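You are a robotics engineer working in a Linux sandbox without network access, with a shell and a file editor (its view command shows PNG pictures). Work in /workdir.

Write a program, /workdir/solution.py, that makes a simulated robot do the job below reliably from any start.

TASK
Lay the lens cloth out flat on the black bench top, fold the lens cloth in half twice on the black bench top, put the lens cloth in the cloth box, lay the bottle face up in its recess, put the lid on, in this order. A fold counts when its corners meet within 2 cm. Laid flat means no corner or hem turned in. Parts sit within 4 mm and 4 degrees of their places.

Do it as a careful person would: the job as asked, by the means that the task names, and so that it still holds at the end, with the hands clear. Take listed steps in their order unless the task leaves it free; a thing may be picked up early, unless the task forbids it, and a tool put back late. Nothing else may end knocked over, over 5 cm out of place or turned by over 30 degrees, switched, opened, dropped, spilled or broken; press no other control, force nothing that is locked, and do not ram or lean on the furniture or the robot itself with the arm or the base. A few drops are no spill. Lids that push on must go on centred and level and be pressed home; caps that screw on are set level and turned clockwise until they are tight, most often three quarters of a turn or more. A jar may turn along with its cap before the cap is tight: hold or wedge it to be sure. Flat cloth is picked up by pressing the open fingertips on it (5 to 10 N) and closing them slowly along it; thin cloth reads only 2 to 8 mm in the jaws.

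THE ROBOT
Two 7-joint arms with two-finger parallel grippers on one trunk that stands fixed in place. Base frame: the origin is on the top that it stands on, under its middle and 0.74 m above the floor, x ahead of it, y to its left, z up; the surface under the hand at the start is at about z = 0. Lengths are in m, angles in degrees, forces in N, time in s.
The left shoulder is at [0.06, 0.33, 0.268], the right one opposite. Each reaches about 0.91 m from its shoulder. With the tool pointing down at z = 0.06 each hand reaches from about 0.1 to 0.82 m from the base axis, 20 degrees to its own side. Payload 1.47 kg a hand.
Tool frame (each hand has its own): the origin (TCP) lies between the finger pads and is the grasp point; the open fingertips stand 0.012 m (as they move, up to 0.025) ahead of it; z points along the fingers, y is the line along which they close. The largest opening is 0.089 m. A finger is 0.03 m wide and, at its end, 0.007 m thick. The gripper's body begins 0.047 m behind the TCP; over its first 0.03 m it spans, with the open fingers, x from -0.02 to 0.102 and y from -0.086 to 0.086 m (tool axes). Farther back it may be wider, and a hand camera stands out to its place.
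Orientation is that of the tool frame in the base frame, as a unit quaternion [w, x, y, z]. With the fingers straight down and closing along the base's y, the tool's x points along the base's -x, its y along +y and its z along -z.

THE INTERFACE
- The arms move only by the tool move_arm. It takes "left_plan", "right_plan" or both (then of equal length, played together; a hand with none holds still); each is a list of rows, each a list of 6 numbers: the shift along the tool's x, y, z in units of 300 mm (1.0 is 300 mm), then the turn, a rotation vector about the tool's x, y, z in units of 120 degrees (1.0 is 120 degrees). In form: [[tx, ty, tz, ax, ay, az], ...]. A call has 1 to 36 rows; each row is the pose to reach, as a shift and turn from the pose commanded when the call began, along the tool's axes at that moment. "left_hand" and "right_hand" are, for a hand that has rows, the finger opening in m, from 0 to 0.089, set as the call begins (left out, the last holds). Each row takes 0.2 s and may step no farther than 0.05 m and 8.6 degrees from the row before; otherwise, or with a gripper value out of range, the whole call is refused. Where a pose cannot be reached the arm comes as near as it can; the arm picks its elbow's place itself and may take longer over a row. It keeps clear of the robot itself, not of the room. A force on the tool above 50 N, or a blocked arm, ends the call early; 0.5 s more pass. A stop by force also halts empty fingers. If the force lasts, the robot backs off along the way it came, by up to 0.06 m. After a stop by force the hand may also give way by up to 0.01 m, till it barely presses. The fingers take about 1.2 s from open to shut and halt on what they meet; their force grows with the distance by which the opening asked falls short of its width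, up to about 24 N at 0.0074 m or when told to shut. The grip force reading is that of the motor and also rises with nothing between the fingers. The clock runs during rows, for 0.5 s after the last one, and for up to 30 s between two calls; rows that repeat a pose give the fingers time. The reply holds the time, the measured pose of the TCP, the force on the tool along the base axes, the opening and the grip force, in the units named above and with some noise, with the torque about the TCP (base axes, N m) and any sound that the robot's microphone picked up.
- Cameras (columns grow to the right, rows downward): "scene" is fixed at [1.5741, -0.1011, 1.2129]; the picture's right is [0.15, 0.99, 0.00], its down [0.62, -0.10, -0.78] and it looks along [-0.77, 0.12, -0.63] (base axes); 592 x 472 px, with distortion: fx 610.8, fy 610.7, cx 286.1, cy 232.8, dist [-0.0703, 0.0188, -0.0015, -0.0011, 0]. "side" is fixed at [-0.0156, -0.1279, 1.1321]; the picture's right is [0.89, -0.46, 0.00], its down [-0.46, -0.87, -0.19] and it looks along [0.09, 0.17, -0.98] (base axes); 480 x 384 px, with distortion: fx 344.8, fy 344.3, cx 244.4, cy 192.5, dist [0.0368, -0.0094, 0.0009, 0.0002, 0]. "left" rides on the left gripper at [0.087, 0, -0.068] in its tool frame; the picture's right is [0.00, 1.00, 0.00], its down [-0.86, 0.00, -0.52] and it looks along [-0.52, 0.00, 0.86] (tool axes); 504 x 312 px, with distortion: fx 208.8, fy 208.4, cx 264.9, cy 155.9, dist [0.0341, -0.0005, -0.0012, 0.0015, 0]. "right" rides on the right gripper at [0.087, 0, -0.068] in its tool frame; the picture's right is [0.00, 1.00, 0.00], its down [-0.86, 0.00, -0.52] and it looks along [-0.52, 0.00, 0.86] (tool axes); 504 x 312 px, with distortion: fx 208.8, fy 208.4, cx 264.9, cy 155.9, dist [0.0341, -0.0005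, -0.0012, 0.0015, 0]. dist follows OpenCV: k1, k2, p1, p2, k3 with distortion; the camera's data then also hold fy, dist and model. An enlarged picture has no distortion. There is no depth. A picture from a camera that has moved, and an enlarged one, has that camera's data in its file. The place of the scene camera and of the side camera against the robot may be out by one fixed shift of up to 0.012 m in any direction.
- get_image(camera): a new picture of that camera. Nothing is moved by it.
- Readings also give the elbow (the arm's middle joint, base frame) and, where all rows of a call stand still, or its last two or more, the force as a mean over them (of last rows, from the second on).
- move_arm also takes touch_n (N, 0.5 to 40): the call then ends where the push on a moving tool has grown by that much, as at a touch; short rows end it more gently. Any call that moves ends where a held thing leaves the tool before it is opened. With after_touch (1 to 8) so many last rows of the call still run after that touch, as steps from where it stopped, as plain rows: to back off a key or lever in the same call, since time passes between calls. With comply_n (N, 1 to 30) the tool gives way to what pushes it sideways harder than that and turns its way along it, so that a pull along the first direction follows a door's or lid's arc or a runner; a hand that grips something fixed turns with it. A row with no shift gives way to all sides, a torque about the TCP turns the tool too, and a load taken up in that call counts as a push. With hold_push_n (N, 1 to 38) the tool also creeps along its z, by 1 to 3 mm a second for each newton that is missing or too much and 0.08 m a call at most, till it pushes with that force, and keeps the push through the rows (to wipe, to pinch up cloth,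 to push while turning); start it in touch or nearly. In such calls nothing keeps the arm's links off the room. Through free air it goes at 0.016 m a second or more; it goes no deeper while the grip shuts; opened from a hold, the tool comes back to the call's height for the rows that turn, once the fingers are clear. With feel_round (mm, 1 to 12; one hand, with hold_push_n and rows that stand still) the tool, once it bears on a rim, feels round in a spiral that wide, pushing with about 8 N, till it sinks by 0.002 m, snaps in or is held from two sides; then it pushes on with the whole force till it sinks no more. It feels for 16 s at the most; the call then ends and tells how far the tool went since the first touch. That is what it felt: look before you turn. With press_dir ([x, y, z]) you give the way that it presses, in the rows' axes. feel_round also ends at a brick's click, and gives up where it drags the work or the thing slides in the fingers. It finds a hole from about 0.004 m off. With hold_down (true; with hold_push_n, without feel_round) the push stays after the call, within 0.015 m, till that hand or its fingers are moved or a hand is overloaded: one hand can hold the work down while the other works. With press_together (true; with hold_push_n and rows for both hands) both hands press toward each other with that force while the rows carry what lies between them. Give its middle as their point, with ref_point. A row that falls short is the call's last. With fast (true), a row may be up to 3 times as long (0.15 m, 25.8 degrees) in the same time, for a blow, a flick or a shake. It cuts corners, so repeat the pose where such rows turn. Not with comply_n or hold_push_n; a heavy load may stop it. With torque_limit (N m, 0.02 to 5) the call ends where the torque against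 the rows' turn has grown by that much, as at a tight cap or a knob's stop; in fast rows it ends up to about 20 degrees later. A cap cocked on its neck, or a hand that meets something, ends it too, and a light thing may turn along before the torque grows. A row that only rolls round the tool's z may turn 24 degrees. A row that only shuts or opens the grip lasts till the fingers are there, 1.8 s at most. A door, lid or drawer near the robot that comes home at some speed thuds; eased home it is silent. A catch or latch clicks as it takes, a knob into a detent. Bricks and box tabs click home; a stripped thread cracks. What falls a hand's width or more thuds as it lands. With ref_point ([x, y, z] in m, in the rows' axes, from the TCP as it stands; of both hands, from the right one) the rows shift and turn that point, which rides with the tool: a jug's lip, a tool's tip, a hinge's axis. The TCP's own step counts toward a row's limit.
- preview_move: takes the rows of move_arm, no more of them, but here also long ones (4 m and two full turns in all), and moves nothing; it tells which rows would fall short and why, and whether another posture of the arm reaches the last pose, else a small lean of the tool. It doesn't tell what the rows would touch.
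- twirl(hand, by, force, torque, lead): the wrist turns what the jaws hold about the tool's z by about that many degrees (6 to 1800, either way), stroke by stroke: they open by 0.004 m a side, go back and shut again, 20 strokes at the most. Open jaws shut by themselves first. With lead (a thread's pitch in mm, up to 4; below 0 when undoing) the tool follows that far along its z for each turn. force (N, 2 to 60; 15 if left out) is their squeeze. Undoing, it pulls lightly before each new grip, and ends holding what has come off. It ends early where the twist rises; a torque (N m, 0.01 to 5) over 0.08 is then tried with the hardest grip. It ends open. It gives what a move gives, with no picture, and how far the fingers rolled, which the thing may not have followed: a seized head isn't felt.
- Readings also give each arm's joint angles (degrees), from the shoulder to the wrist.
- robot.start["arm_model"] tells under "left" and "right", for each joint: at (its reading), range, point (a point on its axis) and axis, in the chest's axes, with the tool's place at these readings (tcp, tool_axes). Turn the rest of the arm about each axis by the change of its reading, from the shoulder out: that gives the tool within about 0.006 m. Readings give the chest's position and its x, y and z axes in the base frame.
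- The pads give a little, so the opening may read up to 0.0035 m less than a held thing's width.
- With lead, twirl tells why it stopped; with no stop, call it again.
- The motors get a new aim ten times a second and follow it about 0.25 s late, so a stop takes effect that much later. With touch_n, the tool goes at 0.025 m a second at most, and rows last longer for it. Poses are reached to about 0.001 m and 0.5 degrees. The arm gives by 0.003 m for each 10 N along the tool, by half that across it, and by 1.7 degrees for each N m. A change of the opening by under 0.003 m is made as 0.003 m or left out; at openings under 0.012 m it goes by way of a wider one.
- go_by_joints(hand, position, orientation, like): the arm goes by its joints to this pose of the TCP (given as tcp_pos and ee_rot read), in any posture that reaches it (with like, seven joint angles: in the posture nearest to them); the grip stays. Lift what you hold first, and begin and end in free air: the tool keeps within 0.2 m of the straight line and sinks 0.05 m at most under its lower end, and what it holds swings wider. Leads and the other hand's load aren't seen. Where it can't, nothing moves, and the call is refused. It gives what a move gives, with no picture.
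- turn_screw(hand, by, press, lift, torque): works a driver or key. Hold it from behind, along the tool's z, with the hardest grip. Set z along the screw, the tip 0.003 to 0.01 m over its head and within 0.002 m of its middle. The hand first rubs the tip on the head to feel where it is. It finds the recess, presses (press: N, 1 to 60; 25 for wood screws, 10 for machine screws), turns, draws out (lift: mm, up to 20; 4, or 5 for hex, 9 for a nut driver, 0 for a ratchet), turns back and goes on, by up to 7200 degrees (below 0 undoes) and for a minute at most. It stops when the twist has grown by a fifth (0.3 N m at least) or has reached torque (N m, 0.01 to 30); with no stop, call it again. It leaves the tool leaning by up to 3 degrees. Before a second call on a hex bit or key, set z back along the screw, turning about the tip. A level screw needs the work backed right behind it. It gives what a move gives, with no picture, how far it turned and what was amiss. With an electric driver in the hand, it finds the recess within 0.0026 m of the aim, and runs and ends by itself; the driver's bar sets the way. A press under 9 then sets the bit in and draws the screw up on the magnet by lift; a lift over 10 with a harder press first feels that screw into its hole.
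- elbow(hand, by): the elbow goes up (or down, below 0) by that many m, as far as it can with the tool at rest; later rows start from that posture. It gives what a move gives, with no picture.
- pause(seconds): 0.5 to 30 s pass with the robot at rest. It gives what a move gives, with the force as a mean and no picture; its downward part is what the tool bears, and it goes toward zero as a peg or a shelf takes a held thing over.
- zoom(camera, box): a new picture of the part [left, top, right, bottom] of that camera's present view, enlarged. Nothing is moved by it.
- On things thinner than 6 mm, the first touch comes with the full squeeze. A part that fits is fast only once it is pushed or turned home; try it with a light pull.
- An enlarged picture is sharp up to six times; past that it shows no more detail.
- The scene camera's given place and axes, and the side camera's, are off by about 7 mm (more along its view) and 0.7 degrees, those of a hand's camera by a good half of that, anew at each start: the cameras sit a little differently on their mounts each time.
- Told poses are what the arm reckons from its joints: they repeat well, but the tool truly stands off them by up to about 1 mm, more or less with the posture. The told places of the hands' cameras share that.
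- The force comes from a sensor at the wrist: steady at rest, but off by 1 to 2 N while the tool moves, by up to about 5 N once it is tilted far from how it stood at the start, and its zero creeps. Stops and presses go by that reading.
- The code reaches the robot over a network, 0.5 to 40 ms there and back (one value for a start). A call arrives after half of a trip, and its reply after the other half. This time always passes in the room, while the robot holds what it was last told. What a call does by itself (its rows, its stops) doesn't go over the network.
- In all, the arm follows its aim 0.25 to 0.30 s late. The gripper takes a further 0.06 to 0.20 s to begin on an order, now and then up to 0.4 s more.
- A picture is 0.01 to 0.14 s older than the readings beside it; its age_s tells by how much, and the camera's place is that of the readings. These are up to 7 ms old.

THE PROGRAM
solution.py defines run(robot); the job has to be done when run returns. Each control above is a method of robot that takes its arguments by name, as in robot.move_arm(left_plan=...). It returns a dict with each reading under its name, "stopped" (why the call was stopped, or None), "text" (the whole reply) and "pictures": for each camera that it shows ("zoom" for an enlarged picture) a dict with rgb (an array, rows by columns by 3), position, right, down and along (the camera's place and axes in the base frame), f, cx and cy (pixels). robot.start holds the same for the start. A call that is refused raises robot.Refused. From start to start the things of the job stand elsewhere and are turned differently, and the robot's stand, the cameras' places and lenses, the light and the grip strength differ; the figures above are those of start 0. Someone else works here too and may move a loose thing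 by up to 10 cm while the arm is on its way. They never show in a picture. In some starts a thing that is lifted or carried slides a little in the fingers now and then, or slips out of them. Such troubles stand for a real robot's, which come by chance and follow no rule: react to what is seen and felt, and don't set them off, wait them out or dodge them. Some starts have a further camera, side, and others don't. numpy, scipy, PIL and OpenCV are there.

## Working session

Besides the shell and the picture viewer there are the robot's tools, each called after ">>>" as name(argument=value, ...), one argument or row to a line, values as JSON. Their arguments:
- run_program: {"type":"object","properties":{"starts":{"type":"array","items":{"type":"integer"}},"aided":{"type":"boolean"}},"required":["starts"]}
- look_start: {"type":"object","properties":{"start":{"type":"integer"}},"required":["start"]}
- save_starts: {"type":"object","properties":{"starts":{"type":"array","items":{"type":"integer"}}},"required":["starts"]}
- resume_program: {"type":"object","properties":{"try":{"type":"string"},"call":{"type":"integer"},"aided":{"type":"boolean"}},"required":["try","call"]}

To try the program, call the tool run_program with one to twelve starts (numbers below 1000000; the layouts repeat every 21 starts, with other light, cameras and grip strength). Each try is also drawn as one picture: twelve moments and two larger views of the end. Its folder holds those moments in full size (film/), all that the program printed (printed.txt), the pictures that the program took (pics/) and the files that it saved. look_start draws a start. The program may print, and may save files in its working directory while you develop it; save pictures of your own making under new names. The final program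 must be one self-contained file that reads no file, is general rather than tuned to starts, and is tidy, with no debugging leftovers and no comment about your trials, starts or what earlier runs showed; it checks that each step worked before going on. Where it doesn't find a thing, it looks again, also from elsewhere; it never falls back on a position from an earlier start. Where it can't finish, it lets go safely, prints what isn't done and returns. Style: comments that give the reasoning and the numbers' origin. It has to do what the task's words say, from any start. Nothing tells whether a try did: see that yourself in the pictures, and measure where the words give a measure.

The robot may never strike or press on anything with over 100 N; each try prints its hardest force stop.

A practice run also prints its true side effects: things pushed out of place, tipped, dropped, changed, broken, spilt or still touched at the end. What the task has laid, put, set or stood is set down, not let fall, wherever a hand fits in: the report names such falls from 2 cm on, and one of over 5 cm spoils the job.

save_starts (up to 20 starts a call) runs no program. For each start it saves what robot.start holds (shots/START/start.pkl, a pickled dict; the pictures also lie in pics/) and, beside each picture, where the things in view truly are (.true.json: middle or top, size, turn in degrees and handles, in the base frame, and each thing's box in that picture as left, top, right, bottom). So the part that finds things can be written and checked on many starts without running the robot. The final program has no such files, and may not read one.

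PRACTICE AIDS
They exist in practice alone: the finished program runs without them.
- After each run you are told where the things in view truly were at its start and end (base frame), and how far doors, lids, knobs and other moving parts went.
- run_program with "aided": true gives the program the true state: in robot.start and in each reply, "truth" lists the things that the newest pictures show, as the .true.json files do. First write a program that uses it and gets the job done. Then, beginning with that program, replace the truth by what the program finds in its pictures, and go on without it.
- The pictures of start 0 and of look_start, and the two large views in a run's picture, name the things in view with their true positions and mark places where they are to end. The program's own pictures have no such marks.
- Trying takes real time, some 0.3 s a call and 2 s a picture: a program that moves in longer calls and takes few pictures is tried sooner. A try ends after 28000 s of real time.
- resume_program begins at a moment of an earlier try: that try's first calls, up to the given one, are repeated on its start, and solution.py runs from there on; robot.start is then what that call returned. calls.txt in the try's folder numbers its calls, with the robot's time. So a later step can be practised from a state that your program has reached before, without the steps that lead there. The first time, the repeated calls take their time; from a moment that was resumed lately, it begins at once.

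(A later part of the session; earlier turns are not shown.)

```bash
cd /workdir && cat src/70_fold.py src/80_run.py src/40_cloth.py
```

```text
# ------------------------------------------------------------------ folding
HALF = CLOTH / 2
BOX_FLOOR = 0.004
OVERHANG = 0.032     # so much of the folded cloth juts over the bench's edge to be taken by its faces
ASKEW = 55           # the fingers come at a corner by so many degrees from the side: only so can they lie level
BITE = OVERHANG - 0.004
INSET = {"left": 0.016, "right": 0.025}  # how far from the cloth's side the fingertips reach in


def clamp_pose(hand, point, slope, yaw=0.0, opening=0.0):
    """The pose of a hand that holds a front corner of the cloth, which rises into the jaws by slope
    degrees. The point is that corner of the lower fingertip which lies deepest under the cloth."""
    side = SIDE[hand]
    upright = rotation(pose((0, 0), 0, side * (ASKEW - 90), 90 * towards(side * ASKEW)))
    rot = Rot.from_euler("yz", [-slope, yaw], degrees=True) * upright
    length = TIPS_DOWN - 0.055 + np.sqrt(0.055 ** 2 - (opening / 2 - 0.0085) ** 2)  # the fingers swing on links
    return pose_of(point - rot.apply([-0.015, -side * opening / 2, length]), rot)


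class Folder(Job):
    """A pinch from above gets the top layer only. So once the cloth is folded, it is slid over the
    bench's edge, and all layers are clamped there by their faces."""

    def at_edge(self, hand, y, stops, opening, **options):
        """Moves the lower fingertip through these stops (beyond the bench's edge, above its top)."""
        way = [clamp_pose(hand, np.array([BENCH_FRONT + out, y, z]), 10, 0, opening) for out, z in stops]
        if dist(self.arms.at(hand)[:3], way[0][:3]) > 0.12:
            self.arms.hop(hand, self.arms.arm[hand].eased(raised(way[0], 0.11)))
        self.arms.move({hand: way}, grip=opening, exact=True, **options)

    def shelf(self, y):
        """Sets the left hand's lower finger before the edge, so that the loose corners slide on to it and do not droop."""
        self.at_edge("left", y, [(0.02, 0.03)], 0.04, rest=3)
        self.at_edge("left", y, [(0.015, -0.005), (0.003, -0.005)], 0.04, step=0.02)

    def scoop(self, hand, y):
        """Brings the lower finger up under the drooping edge of the cloth."""
        self.at_edge(hand, y, [(0.045, 0.02)], 0.07, rest=2)
        self.at_edge(hand, y, [(0.045, -0.04), (0.005, -0.04)], 0.07, step=0.025)
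        self.at_edge(hand, y, [(0.005, -0.028), (0.012, -0.012), (0.012, 0.002), (0.004, 0.002)], 0.07, step=0.01)

    def clamp(self, hand, y, layers):
        """Closes the upper finger down on the lower one, in steps, so that the lower one stays put.
        If it misses a layer, the cloth is scooped up again."""
        for attempt in range(3):
            if attempt:
                self.at_edge(hand, y, [(0.004, 0.002)], 0.04)
                self.at_edge(hand, y, [(0.045, 0.002)], 0.04, step=0.015)
                self.scoop(hand, y)
            for opening in (0.055, 0.04, 0.03, 0.016, 0.0):
                if opening < self.arms.opening(hand) + 0.002:
                    self.at_edge(hand, y, [(0.004, 0.002)], opening, rest=1 if opening else 3)
            print("clamp", hand, self.arms.opening(hand))
            # one layer reads 1.7 mm, and each further one 0.9 mm more
            if self.arms.rehearsing or self.arms.opening(hand) > 0.0008 + 0.0009 * (layers - 0.5):
                return
        raise Trouble("not all layers are in the fingers")

    def unclamp(self, hands, outward):
        arms = self.arms
        arms.grip(hands, 0.016)
        arms.move({h: [shifted(raised(arms.at(h), arms.at(h)[2] + up), out * outward) for out, up in ((0.035, 0.02), (0.035, 0.08))]
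                   for h in hands}, step=0.015)

    def first_fold(self, frame):
        """Pinches both ends of the middle line and lifts it, so that the halves hang side by side with
        their hems level, and lays them down together."""
        arms = self.arms
        line = wrap(frame[2], 90)
        spots = {h: (frame[:2] + (HALF - 0.02) * SIDE[h] * towards(line), line) for h in HANDS}
        self.park()
        for h in ("right", "left"):
            arms.hop(h, raised(arms.grasp_pose(h, *spots[h]), 0.12))
        if not self.pinch(spots, 0.04):
            raise Slip("the cloth could not be pinched")
        half = dist(arms.at("left")[:2], arms.at("right")[:2]) / 2

        def pair(along, z):
            return {h: pose((BENCH_FRONT - 0.012 - HALF + half * SIDE[h], self.lane - along), z) for h in HANDS}

        arms.rise(HANDS, HALF + 0.04, step=0.02)
        arms.move(pair(-HALF / 2 - 0.05, HALF + 0.03), step=0.02, rest=3)
        course = [(-HALF / 2 - 0.015, HALF - 0.01), (HALF / 2 - 0.075, 0.05), (HALF / 2 - 0.015, 0.034)]
        arms.move({h: [pair(along, z)[h] for along, z in course] for h in HANDS}, step=0.025)
        arms.grip(HANDS, 0.014)  # opened wider, the inner fingers would push the top layer along
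        arms.move({h: [pair(HALF / 2 - 0.005, z)[h] for z in (0.06, 0.14)] for h in HANDS}, step=0.02)

    def second_fold(self, frame):
        """Clamps the front end, trails the cloth on to the bench so that its other end lies at the front,
        and lays the held end on that."""
        arms = self.arms
        hems, _, _, crease = corners_of(np.r_[frame[:2], wrap(frame[2], 180)], CLOTH, HALF)
        lane = hems[1] - HALF / 2
        self.park()
        self.shelf(hems[1] - INSET["left"])
        # pressed next to the crease, both layers move as one
        self.press("right", pose(crease + [-0.045, 0.042], 0), 0.06, 4)
        arms.move({"right": shifted(arms.at("right"), [BENCH_FRONT + OVERHANG - hems[0], 0])}, step=0.005, exact=True, hold_push_n=4)
        arms.rise(["right"], 0.12)
        self.clamp("left", hems[1] - INSET["left"], 2)
        self.scoop("right", hems[1] - HALF + INSET["right"])
        self.clamp("right", hems[1] - HALF + INSET["right"], 2)

        def go(*stops, y=lane, yaw=0.0, **options):
            arms.move({h: [clamp_pose(h, np.r_[(x, y) + (HALF / 2 - INSET[h]) * towards(yaw + 90 * SIDE[h]), z], slope, yaw)
                           for x, z, slope in stops] for h in HANDS}, exact=True, **options)

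        edge, hang = BENCH_FRONT, CLOTH - BITE
        go((edge - 0.005, 0.04, 35), (edge - 0.03, 0.1, 60), (edge - 0.05, 0.18, 80), (edge - 0.03, hang + 0.03, 90), step=0.025)
        go((edge + 0.02, hang + 0.02, 90), step=0.015, rest=2)
        go((edge + 0.02, hang - 0.02, 90), (edge - 0.10, 0.19, 90), (edge - 0.205, 0.16, 80), step=0.025, rest=1)
        points = Outline(self.eyes.snap("right", np.array([edge - 0.07, lane, 0]), 0.12)).points
        end = points[(np.abs(points[:, 1] - lane) < 0.055) & (points[:, 0] > points[:, 0].max() - 0.03)]
        slope, x = np.polyfit(end[:, 1] - lane, end[:, 0], 1)
        sides = points[np.abs(points[:, 0] - x + 0.04) < 0.01, 1]
        y, yaw = (sides.min() + sides.max()) / 2, -np.degrees(np.arctan(slope))
        print("end", np.array([x, y, yaw, np.ptp(sides)]))
        go((x - 0.13, 0.125, 80), (x - 0.055, 0.05, 50), (x - BITE - 0.001, 0.02, 40), y=y + 0.0035, yaw=yaw, step=0.02)
        self.unclamp(HANDS, towards(yaw))

    def stow(self, frame):
        """Clamps the four loose corners, so that the folded cloth hangs by its diagonal, and trails it into the box."""
        arms = self.arms
        box = self.porter.locate(BOX, "left").frame
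        self.park()
        y = max(corners_of(frame, HALF, HALF), key=sum)[1]
        self.shelf(y - INSET["left"])
        # Folded twice it is stiff enough to be pushed by its back, which keeps the layers together.
        q = pose((frame[0] - HALF / 2 - 0.035, frame[1]), 0.04, 0)
        arms.hop("right", raised(q, 0.12))
        arms.move({"right": raised(q, 0.03)}, grip=0.08, rest=2)
        arms.move({"right": raised(q, 0.005)}, exact=True, touch_n=3)
        q = raised(arms.at("right"), arms.at("right")[2] + 0.001)
        arms.move({"right": [q, np.r_[BENCH_FRONT + OVERHANG - HALF - 0.005, q[1:]]]}, step=0.008, exact=True)
        self.clamp("left", y - INSET["left"], 4)
        back = shifted(arms.at("right"), [-0.01, 0])
        arms.move({"right": [back, raised(back, 0.12)]})
        arms.park("right")
        corner, diagonal = np.array([BENCH_FRONT + OVERHANG, y]), HALF * np.sqrt(2)
        hang = diagonal - 0.03
        middle, way = box[:2] + COMPARTMENT * towards(box[2]) - 0.007 * towards(box[2] + 90), box[2] + 45

        def over(along, z, tilt=0.0):
            return tip_pose(middle + along * towards(way), z + BOX_FLOOR, way - 90, tilt * towards(way))

        arms.move({"left": [tip_pose(corner - back * towards(45), z, ASKEW - 90, tilt * towards(ASKEW))
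                            for back, z, tilt in ((0.04, 0.04, 55), (0.09, 0.12, 20), (0.14, hang + 0.02, 0), (0.14, hang + 0.08, 0))]}, step=0.02)
        arms.move({"left": over(-0.06, hang + 0.08)}, step=0.02, rest=2)
        with arms.working_on(BOX):
            arms.move({"left": over(-0.115, hang + 0.015)}, step=0.015, rest=1)
            arms.move({"left": [over(-0.10, hang - 0.01), over(0.03, 0.06, 15), over(diagonal / 2 - 0.04, 0.025, 20)]}, step=0.015)
            arms.grip(["left"], 0.016)
            arms.move({"left": [over(diagonal / 2 - 0.03, z, 20) for z in (0.06, 0.12)]}, step=0.015)

    def check_fold(self, outline, length, width):
        """The frame of a well folded cloth of that size. Layers that miss each other make the outline
        too large, and corners that are turned in leave a gap."""
        fit = outline.fit(length, width)
        print("fold", fit.frame, round(fit.stray, 4), (fit.gaps * 1000).round(), (fit.excess * 1000).round())
        if fit.stray > 0.02 or fit.gaps.max() > 0.03 or np.abs(fit.excess).max() > 0.03:
            raise Trouble("the fold is not neat")
        return fit.frame

    def see_fold(self, length):
        return self.check_fold(self.see_cloth(np.array([BENCH_FRONT - 0.015 - length / 2, self.lane]), 0.36), length, HALF)

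    def see_stowed(self):
        box = self.porter.locate(BOX, "left").frame
        middle = box[:2] + COMPARTMENT * towards(box[2])
        frame = self.check_fold(Outline(self.eyes.look("left", middle, 0.36, 0.16, box[2]), BOX_FLOOR + 0.006), HALF, HALF)
        print("stowed", frame[:2] - middle)
        if dist(frame[:2], middle) > 0.03:
            raise Trouble("the cloth is not in its compartment")

    def pack_cloth(self):
        for _ in range(4):
            frame = self.flatten()
            try:
                self.first_fold(frame)
                self.second_fold(self.see_fold(CLOTH))
                self.stow(self.see_fold(HALF))
                return self.see_stowed()
            except Trouble as trouble:
                print(f"folding the cloth: {trouble}")
                self.recover()
        raise Trouble("the cloth would not fold")

    def pack_bottle(self):
        self.porter.install(BOTTLE, self.place)
        del self.things[BOTTLE]

    def close_box(self):
        self.porter.install(LID, self.place - [0, 0.02])


def run(robot):
    job = Folder(robot)
    steps = [("finding the things", job.survey), ("making room", job.make_room),
             ("laying out, folding and packing the cloth", job.pack_cloth),
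             ("packing the bottle", job.pack_bottle), ("putting the lid on", job.close_box)]
    for done, (_, step) in enumerate(steps):
        try:
            step()
        except (Trouble, robot.Refused) as trouble:
            print(f"Stopped, as {trouble}. Not done: {'; '.join(name for name, _ in steps[done:])}.")
            break
    job.recover()
# -------------------------------------------------------------------- cloth
CLOTH = 0.315  # the length of a hem


class Outline:
    """The cloth's outline on the bench, anticlockwise, with a point for each millimetre.
    Folds inside it hardly show, so all judgements go by the outline alone."""

    def __init__(self, view, z=0.002):
        patches = view.patches(is_yellow, z, 0.0006)
        if not patches:
            raise Trouble("the cloth is not in view")
        self.area, edge, true = patches[0]
        ring = view.on_plane(edge, z)
        if cv2.contourArea(ring.astype(np.float32), True) < 0:
            ring, true = ring[::-1], true[::-1]
        ring = gaussian_filter1d(ring, 1, axis=0, mode="wrap")
        way = np.r_[0, np.cumsum(np.linalg.norm(np.roll(ring, -1, axis=0) - ring, axis=1))][:-1]
        marks = np.arange(0, way[-1], 0.001)
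        self.points = np.c_[np.interp(marks, way, ring[:, 0]), np.interp(marks, way, ring[:, 1])]
        self.true = np.interp(marks, way, true) > 0.5
        self.middle = (self.points.min(axis=0) + self.points.max(axis=0)) / 2
        self.share = self.area / CLOTH ** 2

    def bends(self, reach=25):
        """For each point the inner angle and its bisector, judged over so many mm to each side."""
        back, on = (np.roll(self.points, k, axis=0) - self.points for k in (reach, -reach))
        onward = np.degrees(np.arctan2(on[:, 1], on[:, 0]))
        angles = (np.degrees(np.arctan2(back[:, 1], back[:, 0])) - onward) % 360
        return angles, wrap(onward + angles / 2)

    def tip(self, index):
        angles, inward = self.bends()
        return Tip(self.points[index], inward[index], angles[index])

    def nearest(self, xy):
        return self.points[np.argmin(np.linalg.norm(self.points - xy, axis=1))]

    def farthest(self, direction, near):
        """The tip that reaches farthest that way within 4 cm of near; on a plain edge, the nearest point."""
        away = np.linalg.norm(self.points - near, axis=1)
        return self.tip(int(np.argmax(self.points @ towards(direction) - 0.25 * away - (away > 0.04) - ~self.true)))

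    def tips(self, widest=135):
        """The outline's tips, in order."""
        angles = self.bends()[0]
        sharpest = minimum_filter1d(angles, 61, mode="wrap")
        return [self.tip(i) for i in np.flatnonzero((angles == sharpest) & (angles < widest) & self.true)]

    def fit(self, length, width):
        """How well the outline fits a piece of about that size. Old creases shorten the cloth and skew it
        a little, so each of the four sides is fitted by itself, starting from the best rectangle."""
        middle, (a, b), yaw = cv2.minAreaRect(self.points.astype(np.float32))
        on_bench = self.true & (self.points[:, 0] < BENCH_FRONT - 0.004)
        if (~on_bench).sum() > 100:  # a part hangs over the edge
            middle = (self.points[:, 0].min() + width / 2, middle[1])
        edge = self.points[on_bench if on_bench.sum() > 100 else slice(None)][::3]
        frame = least_squares(lambda f: outside(edge, f, length, width), np.r_[middle, yaw + 90 * (a < b)],
                              loss="soft_l1", f_scale=0.003, x_scale=[.001, .001, .5]).x
        rectangle = corners_of(frame, length, width)

        def misses(corners):
            return np.max([(a - edge) @ left_of(unit(b - a)) for a, b in zip(corners, np.roll(corners, -1, axis=0))], axis=0)

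        corners = least_squares(lambda x: np.r_[misses(x.reshape(4, 2)), 0.3 * (x - rectangle.ravel())], rectangle.ravel(),
                                loss="cauchy", f_scale=0.002, x_scale=0.001).x.reshape(4, 2)
        sides = np.linalg.norm(corners - np.roll(corners, -1, axis=0), axis=1)
        return Fit(frame, corners, np.abs(misses(corners)).max(), np.array([dist(self.nearest(c), c) for c in corners]),
                   sides - [length, width, length, width])


Tip = namedtuple("Tip", "xy inward angle")
# stray: how far the outline leaves the sides; gaps: how far it stays from each corner; excess: by how much each side is too long
Fit = namedtuple("Fit", "frame corners stray gaps excess")
```

```bash
cd /workdir && cat src/30_sight.py
```

```text
# -------------------------------------------------------------------- sight
# The colour tests compare channels with each other, so they hold in any light.
def is_yellow(r, g, b):
    return (np.minimum(r, g) - b > 0.3 * np.maximum(r, g) + 6) & (g > 0.68 * r) & (g < 1.25 * r)


def is_blue(r, g, b):
    return (b - r > 0.24 * b + 5) & (b > 1.02 * g) & (g > r)


def is_green(r, g, b):
    return (g - r > 0.14 * g + 6) & (g > 1.03 * b)


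class View:
    """An undistorted picture and the place it was taken from."""

    def __init__(self, picture, cast=1.0):
        self.rgb = cv2.GaussianBlur((picture["rgb"] / cast).astype(np.float32), (0, 0), 0.8)
        self.position = np.array(picture["position"])
        self.axes = np.array([picture["right"], picture["down"], picture["along"]])
        self.f, self.middle = picture["f"], np.array([picture["cx"], picture["cy"]])
        # where a thing's outline is not its own: along the frame, and at the fingers
        self.blind = np.ones(self.rgb.shape[:2], np.uint8)
        self.blind[3:-3, 3:-3] = 0

    def remounted(self, error):
        """This view with the camera shifted and turned (m, rad, along its own axes)."""
        view = copy.copy(self)
        view.position = self.position + error[:3] @ self.axes
        view.axes = Rot.from_rotvec(error[3:]).as_matrix().T @ self.axes
        return view

    def pixels(self, points):
        rays = (np.asarray(points) - self.position) @ self.axes.T
        return self.middle + self.f * rays[..., :2] / np.maximum(rays[..., 2:], 1e-3)

    def on_plane(self, pixels, z):
        rays = np.c_[(pixels - self.middle) / self.f, np.ones(len(pixels))] @ self.axes
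        return self.position[:2] + rays[:, :2] * (z - self.position[2]) / np.minimum(rays[:, 2:], -0.05)

    def colours(self, pixels):
        pixels = pixels.astype(np.float32)
        return cv2.remap(self.rgb, pixels[..., 0], pixels[..., 1], cv2.INTER_LINEAR, borderMode=cv2.BORDER_REPLICATE)

    def sample(self, frame, along, across, z):
        """The colours, as (r, g, b), on a grid of points given in a thing's frame."""
        u, v = np.meshgrid(along, across, indexing="ij")
        xy = frame[:2] + u[..., None] * towards(frame[2]) + v[..., None] * towards(frame[2] + 90)
        return np.moveaxis(self.colours(self.pixels(np.dstack([xy, np.full(u.shape, z)]))), 2, 0)

    def patches(self, colour, z, least):
        """The patches of that colour with at least that area at the height z, largest first, as
        (area, outline in pixels, which of these pixels are truly the patch's edge)."""
        mask = colour(*np.moveaxis(self.rgb, 2, 0)).astype(np.uint8)
        found = []
        for contour in cv2.findContours(mask, cv2.RETR_EXTERNAL, cv2.CHAIN_APPROX_NONE)[0]:
            edge = contour[:, 0]
            area = cv2.contourArea(self.on_plane(edge, z).astype(np.float32))
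            if area >= least and len(edge) >= 12:
                found.append((area, self._sharpened(edge), self.blind[edge[:, 1], edge[:, 0]] == 0))
        return sorted(found, key=lambda patch: -patch[0])

    def _sharpened(self, edge):
        """Moves each pixel of an outline across it, to where the colour changes fastest."""
        normals = (np.roll(edge, -3, axis=0) - np.roll(edge, 3, axis=0))[:, ::-1] * [1, -1]
        normals = normals / np.maximum(np.linalg.norm(normals, axis=1, keepdims=True), 1)
        steps = np.arange(-3, 3.1, 0.5)
        profiles = self.colours(edge[:, None] + steps[:, None] * normals[:, None])
        weights = np.sum(np.diff(profiles, axis=1) ** 2, axis=2) ** 2 + 1e-6
        return edge + normals * (weights @ (steps[1:] - 0.25) / weights.sum(axis=1))[:, None]


Sight = namedtuple("Sight", "frame lift edge")
FEW_PIXELS = 70  # across a patch that is too small to be measured


class Thing:
    """A rigid thing. It is found by a coloured part that is an upright rectangular block.
    A frame is (x, y, yaw), with yaw along the length."""
    name = colour = length = width = bottom = top = None
    size = None      # length, width and height of the whole thing
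    rounding = 0.0
    seat = (0.0, 0, 0.0)
    close_up = 0.35  # the camera's height for a measurement

    def misses(self, view, edge, frame, lift=0.0):
        """By how much the rays through these edge pixels miss the block's outline."""
        return np.min([outside(view.on_plane(edge, z + lift), frame, self.length, self.width, self.rounding)
                       for z in np.linspace(self.bottom, self.top, 3)], axis=0)

    def _fit(self, view, edge, lift):
        """Fits x, y, yaw and lift; the lift shows in how large the block looks, if it fills enough pixels."""
        held = 0.04 if np.ptp(edge, axis=0).max() > FEW_PIXELS else 2.0
        middle, _, yaw = cv2.minAreaRect(view.on_plane(edge, self.top + lift).astype(np.float32))
        bounds = [-np.inf] * 3 + [-0.025], [np.inf] * 3 + [0.085]
        fits = []
        for turn in (0, 90):
            x = np.r_[middle, yaw + turn, lift]
            for scale in (0.05 * self.width, 0.015 * self.width):
                fit = least_squares(lambda x: np.r_[self.misses(view, edge, x[:3], x[3]), held * (x[3] - lift)], x,
                                    loss="cauchy", f_scale=scale, x_scale=[0.001, 0.001, 0.5, 0.002], bounds=bounds)
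                x = fit.x
            fits.append(fit)
        return min(fits, key=lambda f: f.cost)

    def spot(self, view, lift=0.0):
        """A sight of the thing, or None if the view does not show it. It is expected to stand
        that much above the bench."""
        full = self.length * self.width
        for area, edge, true in view.patches(self.colour, self.top + lift, 0.35 * full):
            # a block's outline is convex: dents in it come from glare, or from things in front
            hull = cv2.convexHull(edge.astype(np.float32))
            true = true & [cv2.pointPolygonTest(hull, tuple(pixel), True) < 3 for pixel in edge]
            if area < 2 * full and true.mean() > 0.3:
                edge = edge[true][::1 + true.sum() // 300]
                fit = self._fit(view, edge, lift)
                if np.mean(np.abs(fit.fun) < 0.04 * self.width + 0.002) > 0.65:
                    frame = self.recognise(view, fit.x[:3], fit.x[3])
                    if frame is not None:
                        return Sight(frame, fit.x[3], edge)
        return None

    def glimpse(self, view):
        """Where in a wide view the thing may be, as (frame, lift). A patch of its colour that is too
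        small to be told is worth a closer look as well."""
        seen = self.spot(view)
        if seen is not None:
            return seen[:2]
        full = self.length * self.width
        for area, edge, _ in view.patches(self.colour, self.top, 0.25 * full):
            middle = view.on_plane(edge, self.top).mean(axis=0)
            if area < 2.5 * full and np.ptp(edge, axis=0).max() < FEW_PIXELS and WALL_X < middle[0] < BENCH_FRONT:
                return np.r_[middle, 0], 0.0
        return None, 0.0

    def recognise(self, view, block, lift):
        """The thing's frame, given its block's, or None if that block is something else."""
        raise NotImplementedError


# The kit's sizes are as measured on it.
class Box(Thing):
    """Its yaw points from the bottle's end, which holds dark foam, to the cloth's end."""
    name, colour = "box", staticmethod(is_blue)
    length, width, bottom, top, rounding = 0.28, 0.21, 0.0, 0.05, 0.005
    size = (0.28, 0.21, 0.05)

    def recognise(self, view, block, lift):
        for frame in (block, block + [0, 0, 180]):
            r, g, b = view.sample(frame, np.linspace(-0.11, -0.08, 5), [-0.08, -0.07, 0.07, 0.08], 0.02)
            if np.mean(~is_blue(r, g, b) & ~is_yellow(r, g, b)) > 0.5:
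                return np.r_[frame[:2], wrap(frame[2])]
        return None


class Lid(Thing):
    """A plate on a low lip, with a dark knob in its middle."""
    name, colour = "lid", staticmethod(is_blue)
    length, width, bottom, top = 0.284, 0.214, 0.008, 0.012
    size = (0.284, 0.214, 0.012)
    # It is held by the knob: that is so thick, the fingertips stay so high, and the hand may be so turned.
    thickness, tips_at, turns = 0.034, 0.015, (0, 90, 180, 270)
    # Its seat: so far along the box, so turned against it, and so high (the box's height less the lip).
    seat = (0.0, 0, 0.042)
    seated_within = 0.002  # with one side of its lip on the box's rim it stands 4 mm high
    spare_in_box = 0.02

    def recognise(self, view, block, lift):
        knob = is_blue(*view.sample(block, [-0.004, 0.004], [-0.004, 0.004], 0.034 + lift))
        plate = is_blue(*view.sample(block, [-0.1, -0.08, 0.08, 0.1], [-0.07, 0.07], self.top + lift))
        return block if knob.mean() < 0.5 and plate.mean() > 0.7 else None


class Bottle(Thing):
    """Found by its green label. Its yaw points to the cap."""
    name, colour = "bottle", staticmethod(is_green)
    length, width, bottom, top = 0.050, 0.022, 0.028, 0.028
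    size = (0.108, 0.034, 0.028)
    thickness, tips_at, turns = 0.034, 0.008, (0, 180)
    seat = (-0.100, 90, 0.004)
    seated_within = 0.004  # with one end on the foam it stands 7 mm high
    spare_in_box = 0.007   # the box's walls leave the fingers no more
    close_up = 0.24
    label_offset = 0.016  # from the label's middle to the bottle's

    def recognise(self, view, block, lift):
        z = self.top + lift
        rim = view.sample(block, [-0.031, 0.031], [-0.006, 0.006], z)
        if np.median(rim[0]) < 1.3 * view.sample(block, [-0.022, 0.022], [-0.009, 0.009], z)[0].mean():
            return None  # no white body round it

        def cap_ahead(frame):
            # The label reads towards the cap, and its lower line is the longer one. Also the
            # cap is darker than the bench.
            ends = np.r_[np.linspace(-0.02, -0.013, 8), np.linspace(0.013, 0.02, 8)]
            line = view.sample(frame, ends, np.linspace(-0.006, -0.002, 5), z)[0].mean()
            cap = view.sample(frame, np.linspace(0.048, 0.064, 5), np.linspace(-0.008, 0.008, 5), 0.02 + lift).mean()
            return np.log(line + 1) - 0.3 * np.log(cap + 1)

        frame = max((block, block + [0, 0, 180]), key=cap_ahead)
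        return np.r_[frame[:2] + self.label_offset * towards(frame[2]), wrap(frame[2])]


BOX, LID, BOTTLE = Box(), Lid(), Bottle()
COMPARTMENT = 0.038  # how far along the box the middle of the cloth's compartment lies
# Where the hands look when they search; each view shows some 0.3 m round its place.
SEARCH = {"left": [(0.3, 0.36), (0.3, 0.05), (0.25, 0.58), (0.15, 0.1)],
          "right": [(0.3, -0.36), (0.17, -0.13), (0.17, -0.54), (0.35, 0.0)]}


class Eyes:
    """Takes pictures with the hands' cameras and corrects for how these truly sit."""

    def __init__(self, arms):
        self.arms = arms
        self.lens = {h: arms.robot.get_image(camera=h)["pictures"][h] for h in HANDS}
        self.cast = {h: self._cast(self.lens[h]["rgb"]) for h in HANDS}
        self.error = {h: np.zeros(6) for h in HANDS}

    @staticmethod
    def _cast(rgb):
        """The camera's colour cast, from the bench top, which is the commonest dark grey."""
        pixels = rgb.reshape(-1, 3).astype(float)
        light = pixels.max(axis=1)
        grey = np.median(pixels[(light > 35) & (light < 130) & (np.ptp(pixels, axis=1) < 0.25 * light)], axis=0)
        return grey / grey.mean() * [1.015, 1, 0.985]  # the bench itself is slightly bluish

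    def snap(self, hand, point=None, radius=None):
        """A picture, enlarged to the ball of that radius round the point if one is given."""
        lens = self.lens[hand]
        size = np.array(lens["rgb"].shape[1::-1])
        tcp, rot = self.arms.frame(hand)
        box = np.r_[0, 0, size]
        if point is not None:
            ray = CAMERA_AXES @ (rot.inv().apply(point - tcp) - CAMERA)
            middle = np.clip([lens["cx"], lens["cy"]] + lens["f"] * ray[:2] / ray[2], 0, size)
            half = max(lens["f"] * radius / ray[2], 20)
            box = np.r_[np.maximum(middle - half, 0), np.minimum(middle + half, size)]
        picture = self.arms.robot.zoom(camera=hand, box=[int(v) for v in box])["pictures"]["zoom"]
        view = View(picture, self.cast[hand]).remounted(self.error[hand])
        gap = self.arms.opening(hand) / 2
        tip = 0.028 - 0.28 * gap  # the fingers draw back as they open
        for side in (-1, 1):
            corners = [[x, side * (gap + y), z] for x in (-0.019, 0.019)
                       for y, z in ((-0.004, tip), (0.012, tip), (-0.004, -0.04), (0.04, -0.04))]
            hull = cv2.convexHull(view.pixels(tcp + rot.apply(corners)).astype(np.int32))
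            cv2.fillConvexPoly(view.blind, hull, 1)
        return view

    def look(self, hand, xy, height, radius, *yaws):
        """Brings the hand's camera over xy, with one of these yaws if any are given, and takes a picture."""
        arms = self.arms
        yaws = yaws or arms.arm[hand].heading(xy) + np.array([0, -45, 45, -90, 90])

        def approach(higher):
            q = arms.view_pose(hand, xy, height + higher, yaws)
            if dist(arms.at(hand), q) > 0.01:
                arms.hop(hand, q)

        approach(next((higher for higher in (0, 0.07, 0.14, 0.21) if arms.can(approach, higher)), 0))
        if arms.opening(hand) < 0.085:
            arms.grip([hand], 0.089)
        return None if arms.rehearsing else self.snap(hand, np.r_[xy, 0], radius)

    def find(self, hand, thing, guess=None, lift=0.0):
        """A sight of the thing from close by. Where it is not at the guess, the hand looks over
        its part of the bench from several places."""
        for place in [None] + SEARCH[hand]:
            try:
                if place is not None:
                    guess, lift = thing.glimpse(self.look(hand, np.array(place), 0.42, 0.3))
                for _ in range(3 if guess is not None else 0):
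                    # Turned sideways the hand can look straight down, so that the box does not show under its lid.
                    yaws = self.arms.arm[hand].heading(guess) + np.array([-90, 90]) if lift > 0.03 else []
                    seen = thing.spot(self.look(hand, guess[:2], thing.close_up + lift, 0.55 * thing.length + 0.06, *yaws), lift)
                    if seen is None:
                        break
                    if dist(seen.frame[:2], guess[:2]) < 0.03:
                        return seen
                    guess, lift = seen[:2]
            except Trouble as trouble:
                print(f"looking for the {thing.name}: {trouble}")
        raise Trouble(f"the {thing.name} is not to be seen")

    def calibrate(self, hand, thing, frame):
        """Each camera sits some 4 mm and half a degree off its told place. A thing of known size,
        seen from three sides, shows by how much: only the true mount makes the views agree."""
        heading = np.clip(self.arms.arm[hand].heading(frame), -30, 30)
        self.error[hand] = np.zeros(6)
        sights = []
        for turn, height in ((-75, 0.35), (0, 0.30), (75, 0.35)):
            view = self.look(hand, frame[:2], height, 0.21, heading + turn)
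            seen = thing.spot(view)
            if seen is None:
                raise Trouble(f"the {thing.name} was not seen from all sides")
            sights.append((view, seen.edge))

        def misses(x):
            return np.concatenate([thing.misses(view.remounted(x[:6]), edge, x[6:]) for view, edge in sights])

        def costs(x, scale):
            # stray pixels saturate; all edges together count as 30 readings good to 0.5 mm
            edges = scale * np.arctan(misses(x) / scale)
            return np.r_[edges / 0.0005 * np.sqrt(30 / len(edges)), x[:3] / [0.004, 0.004, 0.008], x[3:6] / np.radians(0.4)]

        x = np.r_[np.zeros(6), frame]
        for scale in (0.015, 0.004, 0.001):
            x = least_squares(costs, x, args=(scale,), x_scale=[.001] * 3 + [.003] * 3 + [.001, .001, .5]).x
        if np.mean(np.abs(misses(x)) < 0.002) < 0.8:
            raise Trouble(f"the views of the {thing.name} disagree")
        self.error[hand] = x[:6]
        return x[6:]
```

```bash
cd /workdir && cat src/50_rigid.py; cat dev/devlog.py dev/full.py; cat mk.sh
```

```text
# ------------------------------------------------------------- rigid things
Grip = namedtuple("Grip", "take held put")  # the poses for closing, for the thing upright in the fingers, and for its goal


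class Porter:
    """Finds and carries the box's lid and the bottle."""

    def __init__(self, arms, eyes):
        self.arms, self.eyes = arms, eyes
        self.things = arms.things

    def at_box(self, frame):
        return BOX in self.things and outside(frame[None, :2], self.things[BOX], *BOX.size[:2])[0] < 0.02

    def locate(self, thing, hand):
        """Measures where the thing now stands. If that hand does not find it, the other one searches."""
        guess = self.things.get(thing)
        lift = thing.seat[2] if guess is not None and self.at_box(guess) else 0.0
        for searcher in (hand, other(hand)):
            self.arms.park(other(searcher))
            try:
                seen = self.eyes.find(searcher, thing, guess, lift)
                self.things[thing] = seen.frame
                return seen
            except Trouble as trouble:
                print(f"{searcher} hand: {trouble}")
        raise Trouble(f"the {thing.name} was not found")

    def accounts_for(self, view):
        """Whether all that is blue or green on the bench in that view belongs to a thing at its known place."""
        for _, edge, _ in view.patches(is_blue, LID.top, 0.002) + view.patches(is_green, BOTTLE.top, 0.0006):
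            away = np.min([outside(view.on_plane(edge, z), frame, *thing.size[:2])
                           for thing, frame in self.things.items() for z in (0, thing.size[2])], axis=0)
            on_bench = np.abs(view.on_plane(edge, 0)[:, 0] - (WALL_X + BENCH_FRONT) / 2) < (BENCH_FRONT - WALL_X) / 2 - 0.01
            if on_bench.mean() > 0.6 and np.mean(on_bench & (away > 0.025)) > 0.15:
                return False
        return True

    def grips(self, hand, thing, seen, goals, floor):
        """Ways to take the thing and put it down at a goal, either way round, the best first. The hand
        leans as little as will do, and about the line of closing, so that the pads stay flat on the thing;
        leaning away from the camera lets that see what is held. Only in a tight place does it close
        rolled or turned askew; the thing then falls into line with the pads as they meet it."""
        arm = self.arms.arm[hand]

        def roomy(q):
            return self.arms.suits(hand, q) and self.arms.suits(hand, raised(q, q[2] + 0.025))

        def cost(grip):
            lean = grip.held[4:] @ towards(grip.held[3])
            return round(max(-lean, 3 * lean)), 2 * abs(grip.put[3] - grip.held[3]) + abs(grip.held[3] - arm.heading(grip.held))

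        rough = thing is BOTTLE and floor == 0 and not self.at_box(seen.frame)
        liberties = product((0, 6, -6, 12, -12, 18, -18), (0, 18, -18, 35, -35)) if rough else [(0, 0)]
        for roll, askew in sorted(liberties, key=lambda degrees: 2.5 * abs(degrees[0]) + abs(degrees[1])):
            frame, holds = seen.frame + [0, 0, askew], []
            for lean, turn in product(range(-42, 34, 3), thing.turns):
                yaw = arm.yaw_near(frame, frame[2] + turn)
                held = pose(frame[:2], 0, yaw, lean * towards(yaw))
                held[2] = touch_height(held, thing.thickness) + thing.tips_at + seen.lift
                take = held + np.r_[0, 0, 0, 0, roll * towards(yaw + 90)]
                holds += [(take, held)] * int(roomy(take))
            for goal in goals if rough and roll == askew == 0 else goals[:12]:
                grips = []
                for (take, held), flip in product(holds, (0, 180)):
                    put = raised(moved(held, frame, goal + [0, 0, flip]), held[2] - seen.lift + floor)
                    grips.append(Grip(take, held, np.r_[put[:3], arm.yaw_near(put, put[3]), put[4:]]))
                yield from islice((grip for grip in sorted(grips, key=cost) if roomy(grip.put)), 1 if roll or askew else 8)

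    def holds(self, hand, thing):
        return self.arms.rehearsing or abs(self.arms.opening(hand) - thing.thickness) < 0.004

    def pick_up(self, hand, thing, q, spare):
        """Closes the fingers on the thing, coming down with that much to spare between them."""
        arms = self.arms
        arms.hop(hand, arms.arm[hand].eased(raised(q, max(0.12, q[2] + 0.05))))
        arms.move({hand: raised(q, q[2] + 0.045)}, grip=thing.thickness + spare, rest=4)
        if arms.move({hand: [raised(q, q[2] + 0.025), q]}, touch_n=6):
            raise Trouble(f"the fingers met something above the {thing.name}")
        arms.grip([hand], 0.0)
        if not self.holds(hand, thing):
            raise Slip(f"the {thing.name} is not in the fingers")

    def swing(self, hand, thing, goal):
        """Takes the held thing to the goal pose, at that pose's height. Beside the arm's column it goes
        round that, and it is turned mostly where it is the farthest from it."""
        arm = self.arms.arm[hand]
        pivot = np.r_[arm.shoulder[:2], 0]

        def to_front(q):
            excess = arm.heading(q) - np.clip(arm.heading(q), -45, 45)
            return [moved(q, pivot, pivot - [0, 0, turn]) for turn in np.linspace(0, excess, 1 + int(abs(excess) / 10 + 0.99))]

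        out, back = to_front(raised(self.arms.at(hand), goal[2])), to_front(goal)[::-1]
        first, last = out[-1], back[0]
        turn = arm.yaw_near(last, last[3]) - first[3]
        across = []
        for t in np.linspace(0, 1, 3 + int(abs(turn) / 12))[1:-1]:
            share = t ** 2 if arm.radius(last) > arm.radius(first) else 1 - (1 - t) ** 2
            across.append(moved(first, np.r_[first[:2], 0], np.r_[first[:2] + t * (last - first)[:2], turn * share]))
        for leg in (out, across + back) if len(out) > 1 else (out + across + back,):
            self.arms.move({hand: leg}, step=0.03, exact=thing is LID)
            self.arms.elbow_up(hand)
        if not self.holds(hand, thing):
            raise Slip(f"the {thing.name} has slipped")

    def lower(self, hand, q):
        """Lowers the held thing until it stands. Returns how far above q that is."""
        self.arms.move({hand: raised(q, q[2] + 0.02)}, exact=True, step=0.02)
        self.arms.move({hand: raised(q, q[2] - 0.006)}, exact=True, touch_n=5)
        return self.arms.at(hand)[2] - q[2]

    def seat(self, hand, thing, q):
        """Lowers the thing into its seat, which has some 3 mm of play. If it comes to stand high,
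        on a rim, the hand tries 4 mm to each side, and stays where it got the lowest."""
        heights = {}
        for along, across in sorted(product((0, 0.004, -0.004), repeat=2), key=lambda step: np.hypot(*step)):
            offset = tuple(along * towards(q[3]) + across * towards(q[3] + 90))
            heights[offset] = self.lower(hand, shifted(q, offset))
            print("high", round(heights[offset], 4))
            if heights[offset] < thing.seated_within:
                return
            self.arms.rise([hand], q[2] + 0.02, exact=True)
        self.lower(hand, shifted(q, min(heights, key=heights.get)))

    def release(self, hand, thing, spare):
        self.arms.grip([hand], thing.thickness + spare)
        self.arms.move({hand: raised(self.arms.at(hand), self.arms.at(hand)[2] + 0.02)})
        self.arms.rise([hand], 0.135)

    def _transfer(self, hand, thing, grip, from_box, to_box):
        arms = self.arms
        upright = touch_height(grip.held, thing.thickness) + thing.tips_at  # the TCP's height with the thing on the bench
        height = max(upright + (BOX.top + 0.01 if from_box or to_box else 0.045), grip.held[2] + 0.015)
        self.pick_up(hand, thing, grip.take, thing.spare_in_box if from_box else 0.03)
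        self.swing(hand, thing, raised(grip.put, height))
        if to_box:
            self.seat(hand, thing, grip.put)
        else:
            self.lower(hand, grip.put)
        if to_box and thing is LID:
            arms.grip([hand], 0.0, rest=4, hold_push_n=15, press_dir=list(arms.frame(hand)[1].inv().apply([0, 0, -1])))
        self.release(hand, thing, thing.spare_in_box if to_box else 0.012)

    def carry(self, hand, thing, seen, goals):
        """Takes the thing to the first of the goals for which all moves are free. Returns whether there was one."""
        arms = self.arms
        arms.park(other(hand))
        from_box, to_box = self.at_box(seen.frame), self.at_box(goals[0])
        seen = seen._replace(lift=seen.lift if from_box or seen.lift > 0.004 else 0.0)
        with arms.working_on(thing, *[BOX] * int(from_box or to_box)) as frames:
            for grip in islice(self.grips(hand, thing, seen, goals, thing.seat[2] * to_box), 150):
                if arms.can(self._transfer, hand, thing, grip, from_box, to_box):
                    try:
                        self._transfer(hand, thing, grip, from_box, to_box)
                    finally:
                        frames[thing] = np.r_[arms.at(hand)[:2], seen.frame[2] + arms.at(hand)[3] - grip.held[3]]
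                        self._empty(hand, thing)
                    return True
        return False

    def _empty(self, hand, thing):
        """After a mishap: sets down what the hand still holds, right where it is, and clears the hand away."""
        arms = self.arms
        if arms.now[hand + "_grip_force"] > 5:
            if self.holds(hand, thing):
                arms.move({hand: raised(arms.at(hand), TIPS_DOWN)}, touch_n=5)
            self.release(hand, thing, thing.spare_in_box)
        arms.rise([hand], 0.135)

    def shift(self, thing, goals, will_do):
        """Puts the thing on the bench at one of the goals, unless the place where it stands will do."""
        for _ in range(5):
            try:
                seen = self.locate(thing, self._nearer_hand(thing))
                if seen.lift < 0.004 and will_do(seen.frame):
                    return
                hand = self._nearer_hand(thing)
                if not any(self.carry(h, thing, seen, goals) for h in (hand, other(hand))):
                    break
            except Trouble as trouble:
                print(f"moving the {thing.name}: {trouble}")
        raise Trouble(f"the {thing.name} could not be moved")

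    def _nearer_hand(self, thing):
        return "left" if self.things[thing][1] > 0 or self.at_box(self.things[thing]) else "right"

    def install(self, thing, middle):
        """Puts the thing on its seat at the box. Only the left hand reaches that from every start, so the
        thing first goes to the middle of the bench; there it also gets its turn."""
        along, turn, floor = thing.seat
        for _ in range(6):
            try:
                spots = self._free_spots(thing, np.r_[middle, self.things[BOX][2] + turn])
                self.shift(thing, spots, lambda frame: any(dist(frame[:2], spot[:2]) < 0.02 and abs(wrap(frame[2] - spot[2], 180)) < 10
                                                           for spot in spots))
                box = self.locate(BOX, "left").frame
                goal = np.r_[box[:2] + along * towards(box[2]), box[2] + turn]
                if not self.carry("left", thing, self.locate(thing, "left"), [goal]):
                    raise Trouble("the way to the box is not free")
                seen = self.locate(thing, "left")
                print("seated", seen.frame - goal, seen.lift - floor)
                if seen.lift - floor < thing.seated_within and dist(seen.frame[:2], goal[:2]) < 0.012:
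                    return
                print(f"the {thing.name} is not in its seat")
            except Trouble as trouble:
                print(f"placing the {thing.name}: {trouble}")
        raise Trouble(f"the {thing.name} would not go into its seat")

    def _free_spots(self, thing, wanted):
        spots = [wanted + [x, y, 0] for y in (0, -0.04, 0.04, -0.1, 0.1) for x in (0, -0.04)]
        return [spot for spot in spots if all(apart(spot, thing.size, frame, t.size) > 0.03
                                              for t, frame in self.things.items() if t is not thing)] or [wanted]


# ---- development only
import time, pickle, builtins
np.set_printoptions(precision=3, suppress=True, linewidth=200)
_log=open('log.txt','w',buffering=1)
def log(*a): builtins.print(*a,file=_log)
CAP=1e9
class Spy:
    def __init__(s,robot):
        s._r=robot; s.start=dict(robot.start); s.Refused=robot.Refused; s.t0=time.time(); s.n=0; s.truth={}; s.k=0; s.t=0
        if 'arm_model' not in s.start:
            s.start['arm_model']=ARM_MODEL
        s._truth(s.start)
    def _truth(s,r):
        for t in r.get('truth') or []:
            if 'centre' in t: s.truth[t['name']]=t
    def __getattr__(s,name):
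        def call(**kw):
            if s.t>CAP: raise SystemError('cap')
            r=getattr(s._r,name)(**kw); s.n+=1; s._truth(r); s.t=r.get('time',s.t)
            hs=[h for h in HANDS if h+'_plan' in kw or kw.get('hand')==h]
            log('[#%d %.0fs real %.0f] %s'%(s.n,s.t,time.time()-s.t0,name),{k:(len(v) if k.endswith('plan') else v) for k,v in kw.items() if k not in('position','orientation','like','hand')})
            if name!='preview_move':
              for h in hs:
                w,x,y,z=r[h+'_ee_rot']
                log('    ',h,pose_of(r[h+'_tcp_pos'],Rot.from_quat([x,y,z,w])),'F',r[h+'_force'],'w',r[h+'_gripper_width'],r[h+'_grip_force'],'j',[int(x) for x in r[h+'_joint angles']])
            extra=[l for l in r['text'].split('\n') if not l.startswith(('time:','left_','right_','chest','left joints allow','right joints allow','stops so far','hardest press'))]
            if extra and hs: log('   !!',extra)
            if name=='zoom': s.keep(kw['camera'],r['pictures']['zoom'])
            return r
        return call
    def cloth(s):
        t=s.truth.get('lens cloth')
        if t: log('   cloth',t['own_corners'],t['lies_open'],'top',t['top_z'])
        return t
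    def keep(s,name,pic,marks=(),z=0.):
        t=s.cloth(); im=pic['rgb'].copy()
        if t:
            for i,u in enumerate(project(pic,t['own_corners'])):
                if np.abs(u).max()<3000:
                    cv2.putText(im,str(i),(int(u[0])+3,int(u[1])),0,0.6,(255,0,0),2); cv2.circle(im,(int(u[0]),int(u[1])),2,(255,0,0),-1)
        for m in marks:
            u=project(pic,[m[0],m[1],z]); cv2.circle(im,(int(u[0]),int(u[1])),5,(0,0,255),2)
        s.k=s.n
        cv2.imwrite('s%03d_%s.png'%(s.k,name),im[:,:,::-1])
        pickle.dump((pic,dict(s.truth)),open('s%03d_%s.pkl'%(s.k,name),'wb'))
ARM_MODEL= {'left': {'at': [69.17, -42.2, -40.83, 129.87, -26.18, 85.11, -141.07], 'range': [[-175.0, 175.0], [-116.0, 118.0], [-175.0, 175.0], [-3.0, 181.0], [-175.0, 175.0], [-95.0, 178.0], [-175.0, 175.0]], 'point': [[0.06, 0.33, 0.0], [0.06, 0.33, 0.0], [-0.01, 0.514, 0.2171], [0.0326, 0.4987, 0.2438], [0.3241, 0.3071, 0.284], [0.3241, 0.3071, 0.284], [0.3833, 0.2593, 0.1871]], 'axis': [[0.0, 0.0, -1.0], [0.9347, 0.3555, 0.0], [0.2388, -0.6278, -0.7408], [0.535, 0.7217, -0.4392], [-0.7751, 0.6262, 0.0848], [0.6285, 0.7778, 0.0004], [-0.0006, -0.0001, 1.0]], 'slides': [False, False, False, False, False, False, False], 'tcp': [0.3833, 0.2593, 0.0373], 'tool_axes': [[-1.0, 0.0002, -0.0006], [0.0002, 1.0, 0.0001], [0.0006, 0.0001, -1.0]]}, 'right': {'at': [50.14, -17.7, -12.27, 114.66, -3.75, 82.61, -141.08], 'range': [[-175.0, 175.0], [-116.0, 118.0], [-175.0, 175.0], [-3.0, 181.0], [-175.0, 175.0], [-95.0, 178.0], [-175.0, 175.0]], 'point': [[0.06, -0.33, 0.0], [0.06, -0.33, 0.0], [0.0029, -0.3984, 0.2792], [0.0428, -0.368, 0.2948], [0.318, -0.1524, 0.3278], [0.318, -0.1524, 0.3278], [0.3772, -0.1046, 0.2308]], 'axis': [[0.0, 0.0, 1.0], [-0.7676, 0.641, 0.0], [-0.1948,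 -0.2333, 0.9527], [-0.6202, 0.7817, 0.0646], [0.7718, 0.6229, -0.1276], [-0.6281, 0.7781, -0.0003], [0.001, 0.0004, -1.0]], 'slides': [False, False, False, False, False, False, False], 'tcp': [0.3774, -0.1045, 0.081], 'tool_axes': [[-1.0, 0.0002, -0.001], [0.0002, 1.0, 0.0004], [0.001, 0.0004, -1.0]]}}

def project(pic,X):
    d=(np.asarray(X,float)-pic['position'])@np.array([pic['right'],pic['down'],pic['along']]).T
    z=np.maximum(d[...,2],1e-6)
    return np.stack([pic['cx']+pic['f']*d[...,0]/z,pic['cy']+pic['f']*d[...,1]/z],-1)
def run(robot):
    try: main(Spy(robot))
    except Exception as e:
        import traceback; log(traceback.format_exc()); builtins.print('EXC',repr(e)[:100])
def print(*a):
    log('PRINT',*a)
    if not str(a[0]).startswith(('share','trail','diagonal','clamp','end','high','fold ','stowed','seated')) and a[0]!='fold': builtins.print(*a,end=' | ')
def save(J): pickle.dump((J.eyes.error,J.eyes.cast,(J.things[BOX],J.things[LID],J.things[BOTTLE],J.place)),open('err.pkl','wb'))
def resume(r):
    J=Folder(r); e,c,t=STATE
    J.eyes.error={k:np.array(v) for k,v in e.items()}; J.eyes.cast={k:np.array(v) for k,v in c.items()}
    J.things[BOX],J.things[LID],J.things[BOTTLE],J.place=[np.array(x) for x in t]; save(J)
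    return J
def watch(J,names):
    r=J.arms.robot
    for n in names:
        def w(n=n,f=getattr(J,n)):
            def g(*a,**k):
                if not J.arms.rehearsing: log('BEGIN',n,r.n); builtins.print('%s#%d'%(n,r.n),end=' ')
                return f(*a,**k)
            return g
        setattr(J,n,w())
    f0=J.see_cloth
    def see(*a,**k):
        o=f0(*a,**k); t=r.truth.get('lens cloth')
        if t: log('STATE',r.n,t['lies_open'])
        return o
    J.see_cloth=see
def TC(r): return np.array(r.truth['lens cloth']['own_corners'])
def side(r,p,rad=0.14,tag=None):
    pic=r.start['pictures']['scene'] if 'scene' in r.start['pictures'] else r.get_image(camera='scene')['pictures']['scene']
    u=project(pic,p); d=pic['f']*rad/dist(pic['position'],p)
    r.zoom(camera='scene',box=[int(u[0]-d),int(u[1]-d),int(u[0]+d),int(u[1]+d)])
def stack(r,tag):
    c=TC(r); print(tag,'#%d'%r.n,(c*1000).round().astype(int).tolist(),'top',r.truth['lens cloth']['top_z'])
CAP=1050
def instrument(J):
    r=J.arms.robot
    watch(J,['unfurl','spread','smooth','draw','take_stock','first_fold','second_fold','stow','pack_bottle','close_box'])
    f0=J.check_fold
    def chk(*a):
        if 'lens cloth' in r.truth:
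            c=TC(r); D=np.linalg.norm(c[:,None]-c[None],axis=2)
            m=np.sort(D,axis=1)[:,1].max() if a[1]>0.2 else D.max()
            print('TRUE miss %.3f'%m); log(c)
        return f0(*a)
    J.check_fold=chk
def main(r):
    J=Folder(r); J.survey(); instrument(J)
    J.make_room(); save(J)
    J.pack_cloth(); J.pack_bottle(); J.close_box(); J.recover()
    print('DONE',r.n,r.t)
#!/bin/bash
cat src/*.py > solution.py
[ -n "$1" ] && cat dev/devlog.py $1 >> solution.py
if [ -n "$2" ]; then python3 - >> solution.py <<P
import pickle,numpy as np
e,c,t=pickle.load(open('runs/$2/err.pkl','rb'))
f=lambda d:{k:np.array(v).tolist() for k,v in d.items()}
print('STATE=',(f(e),f(c),[np.array(x).tolist() for x in t]))
P
fi
python3 -c "import ast;ast.parse(open('solution.py').read())"
```

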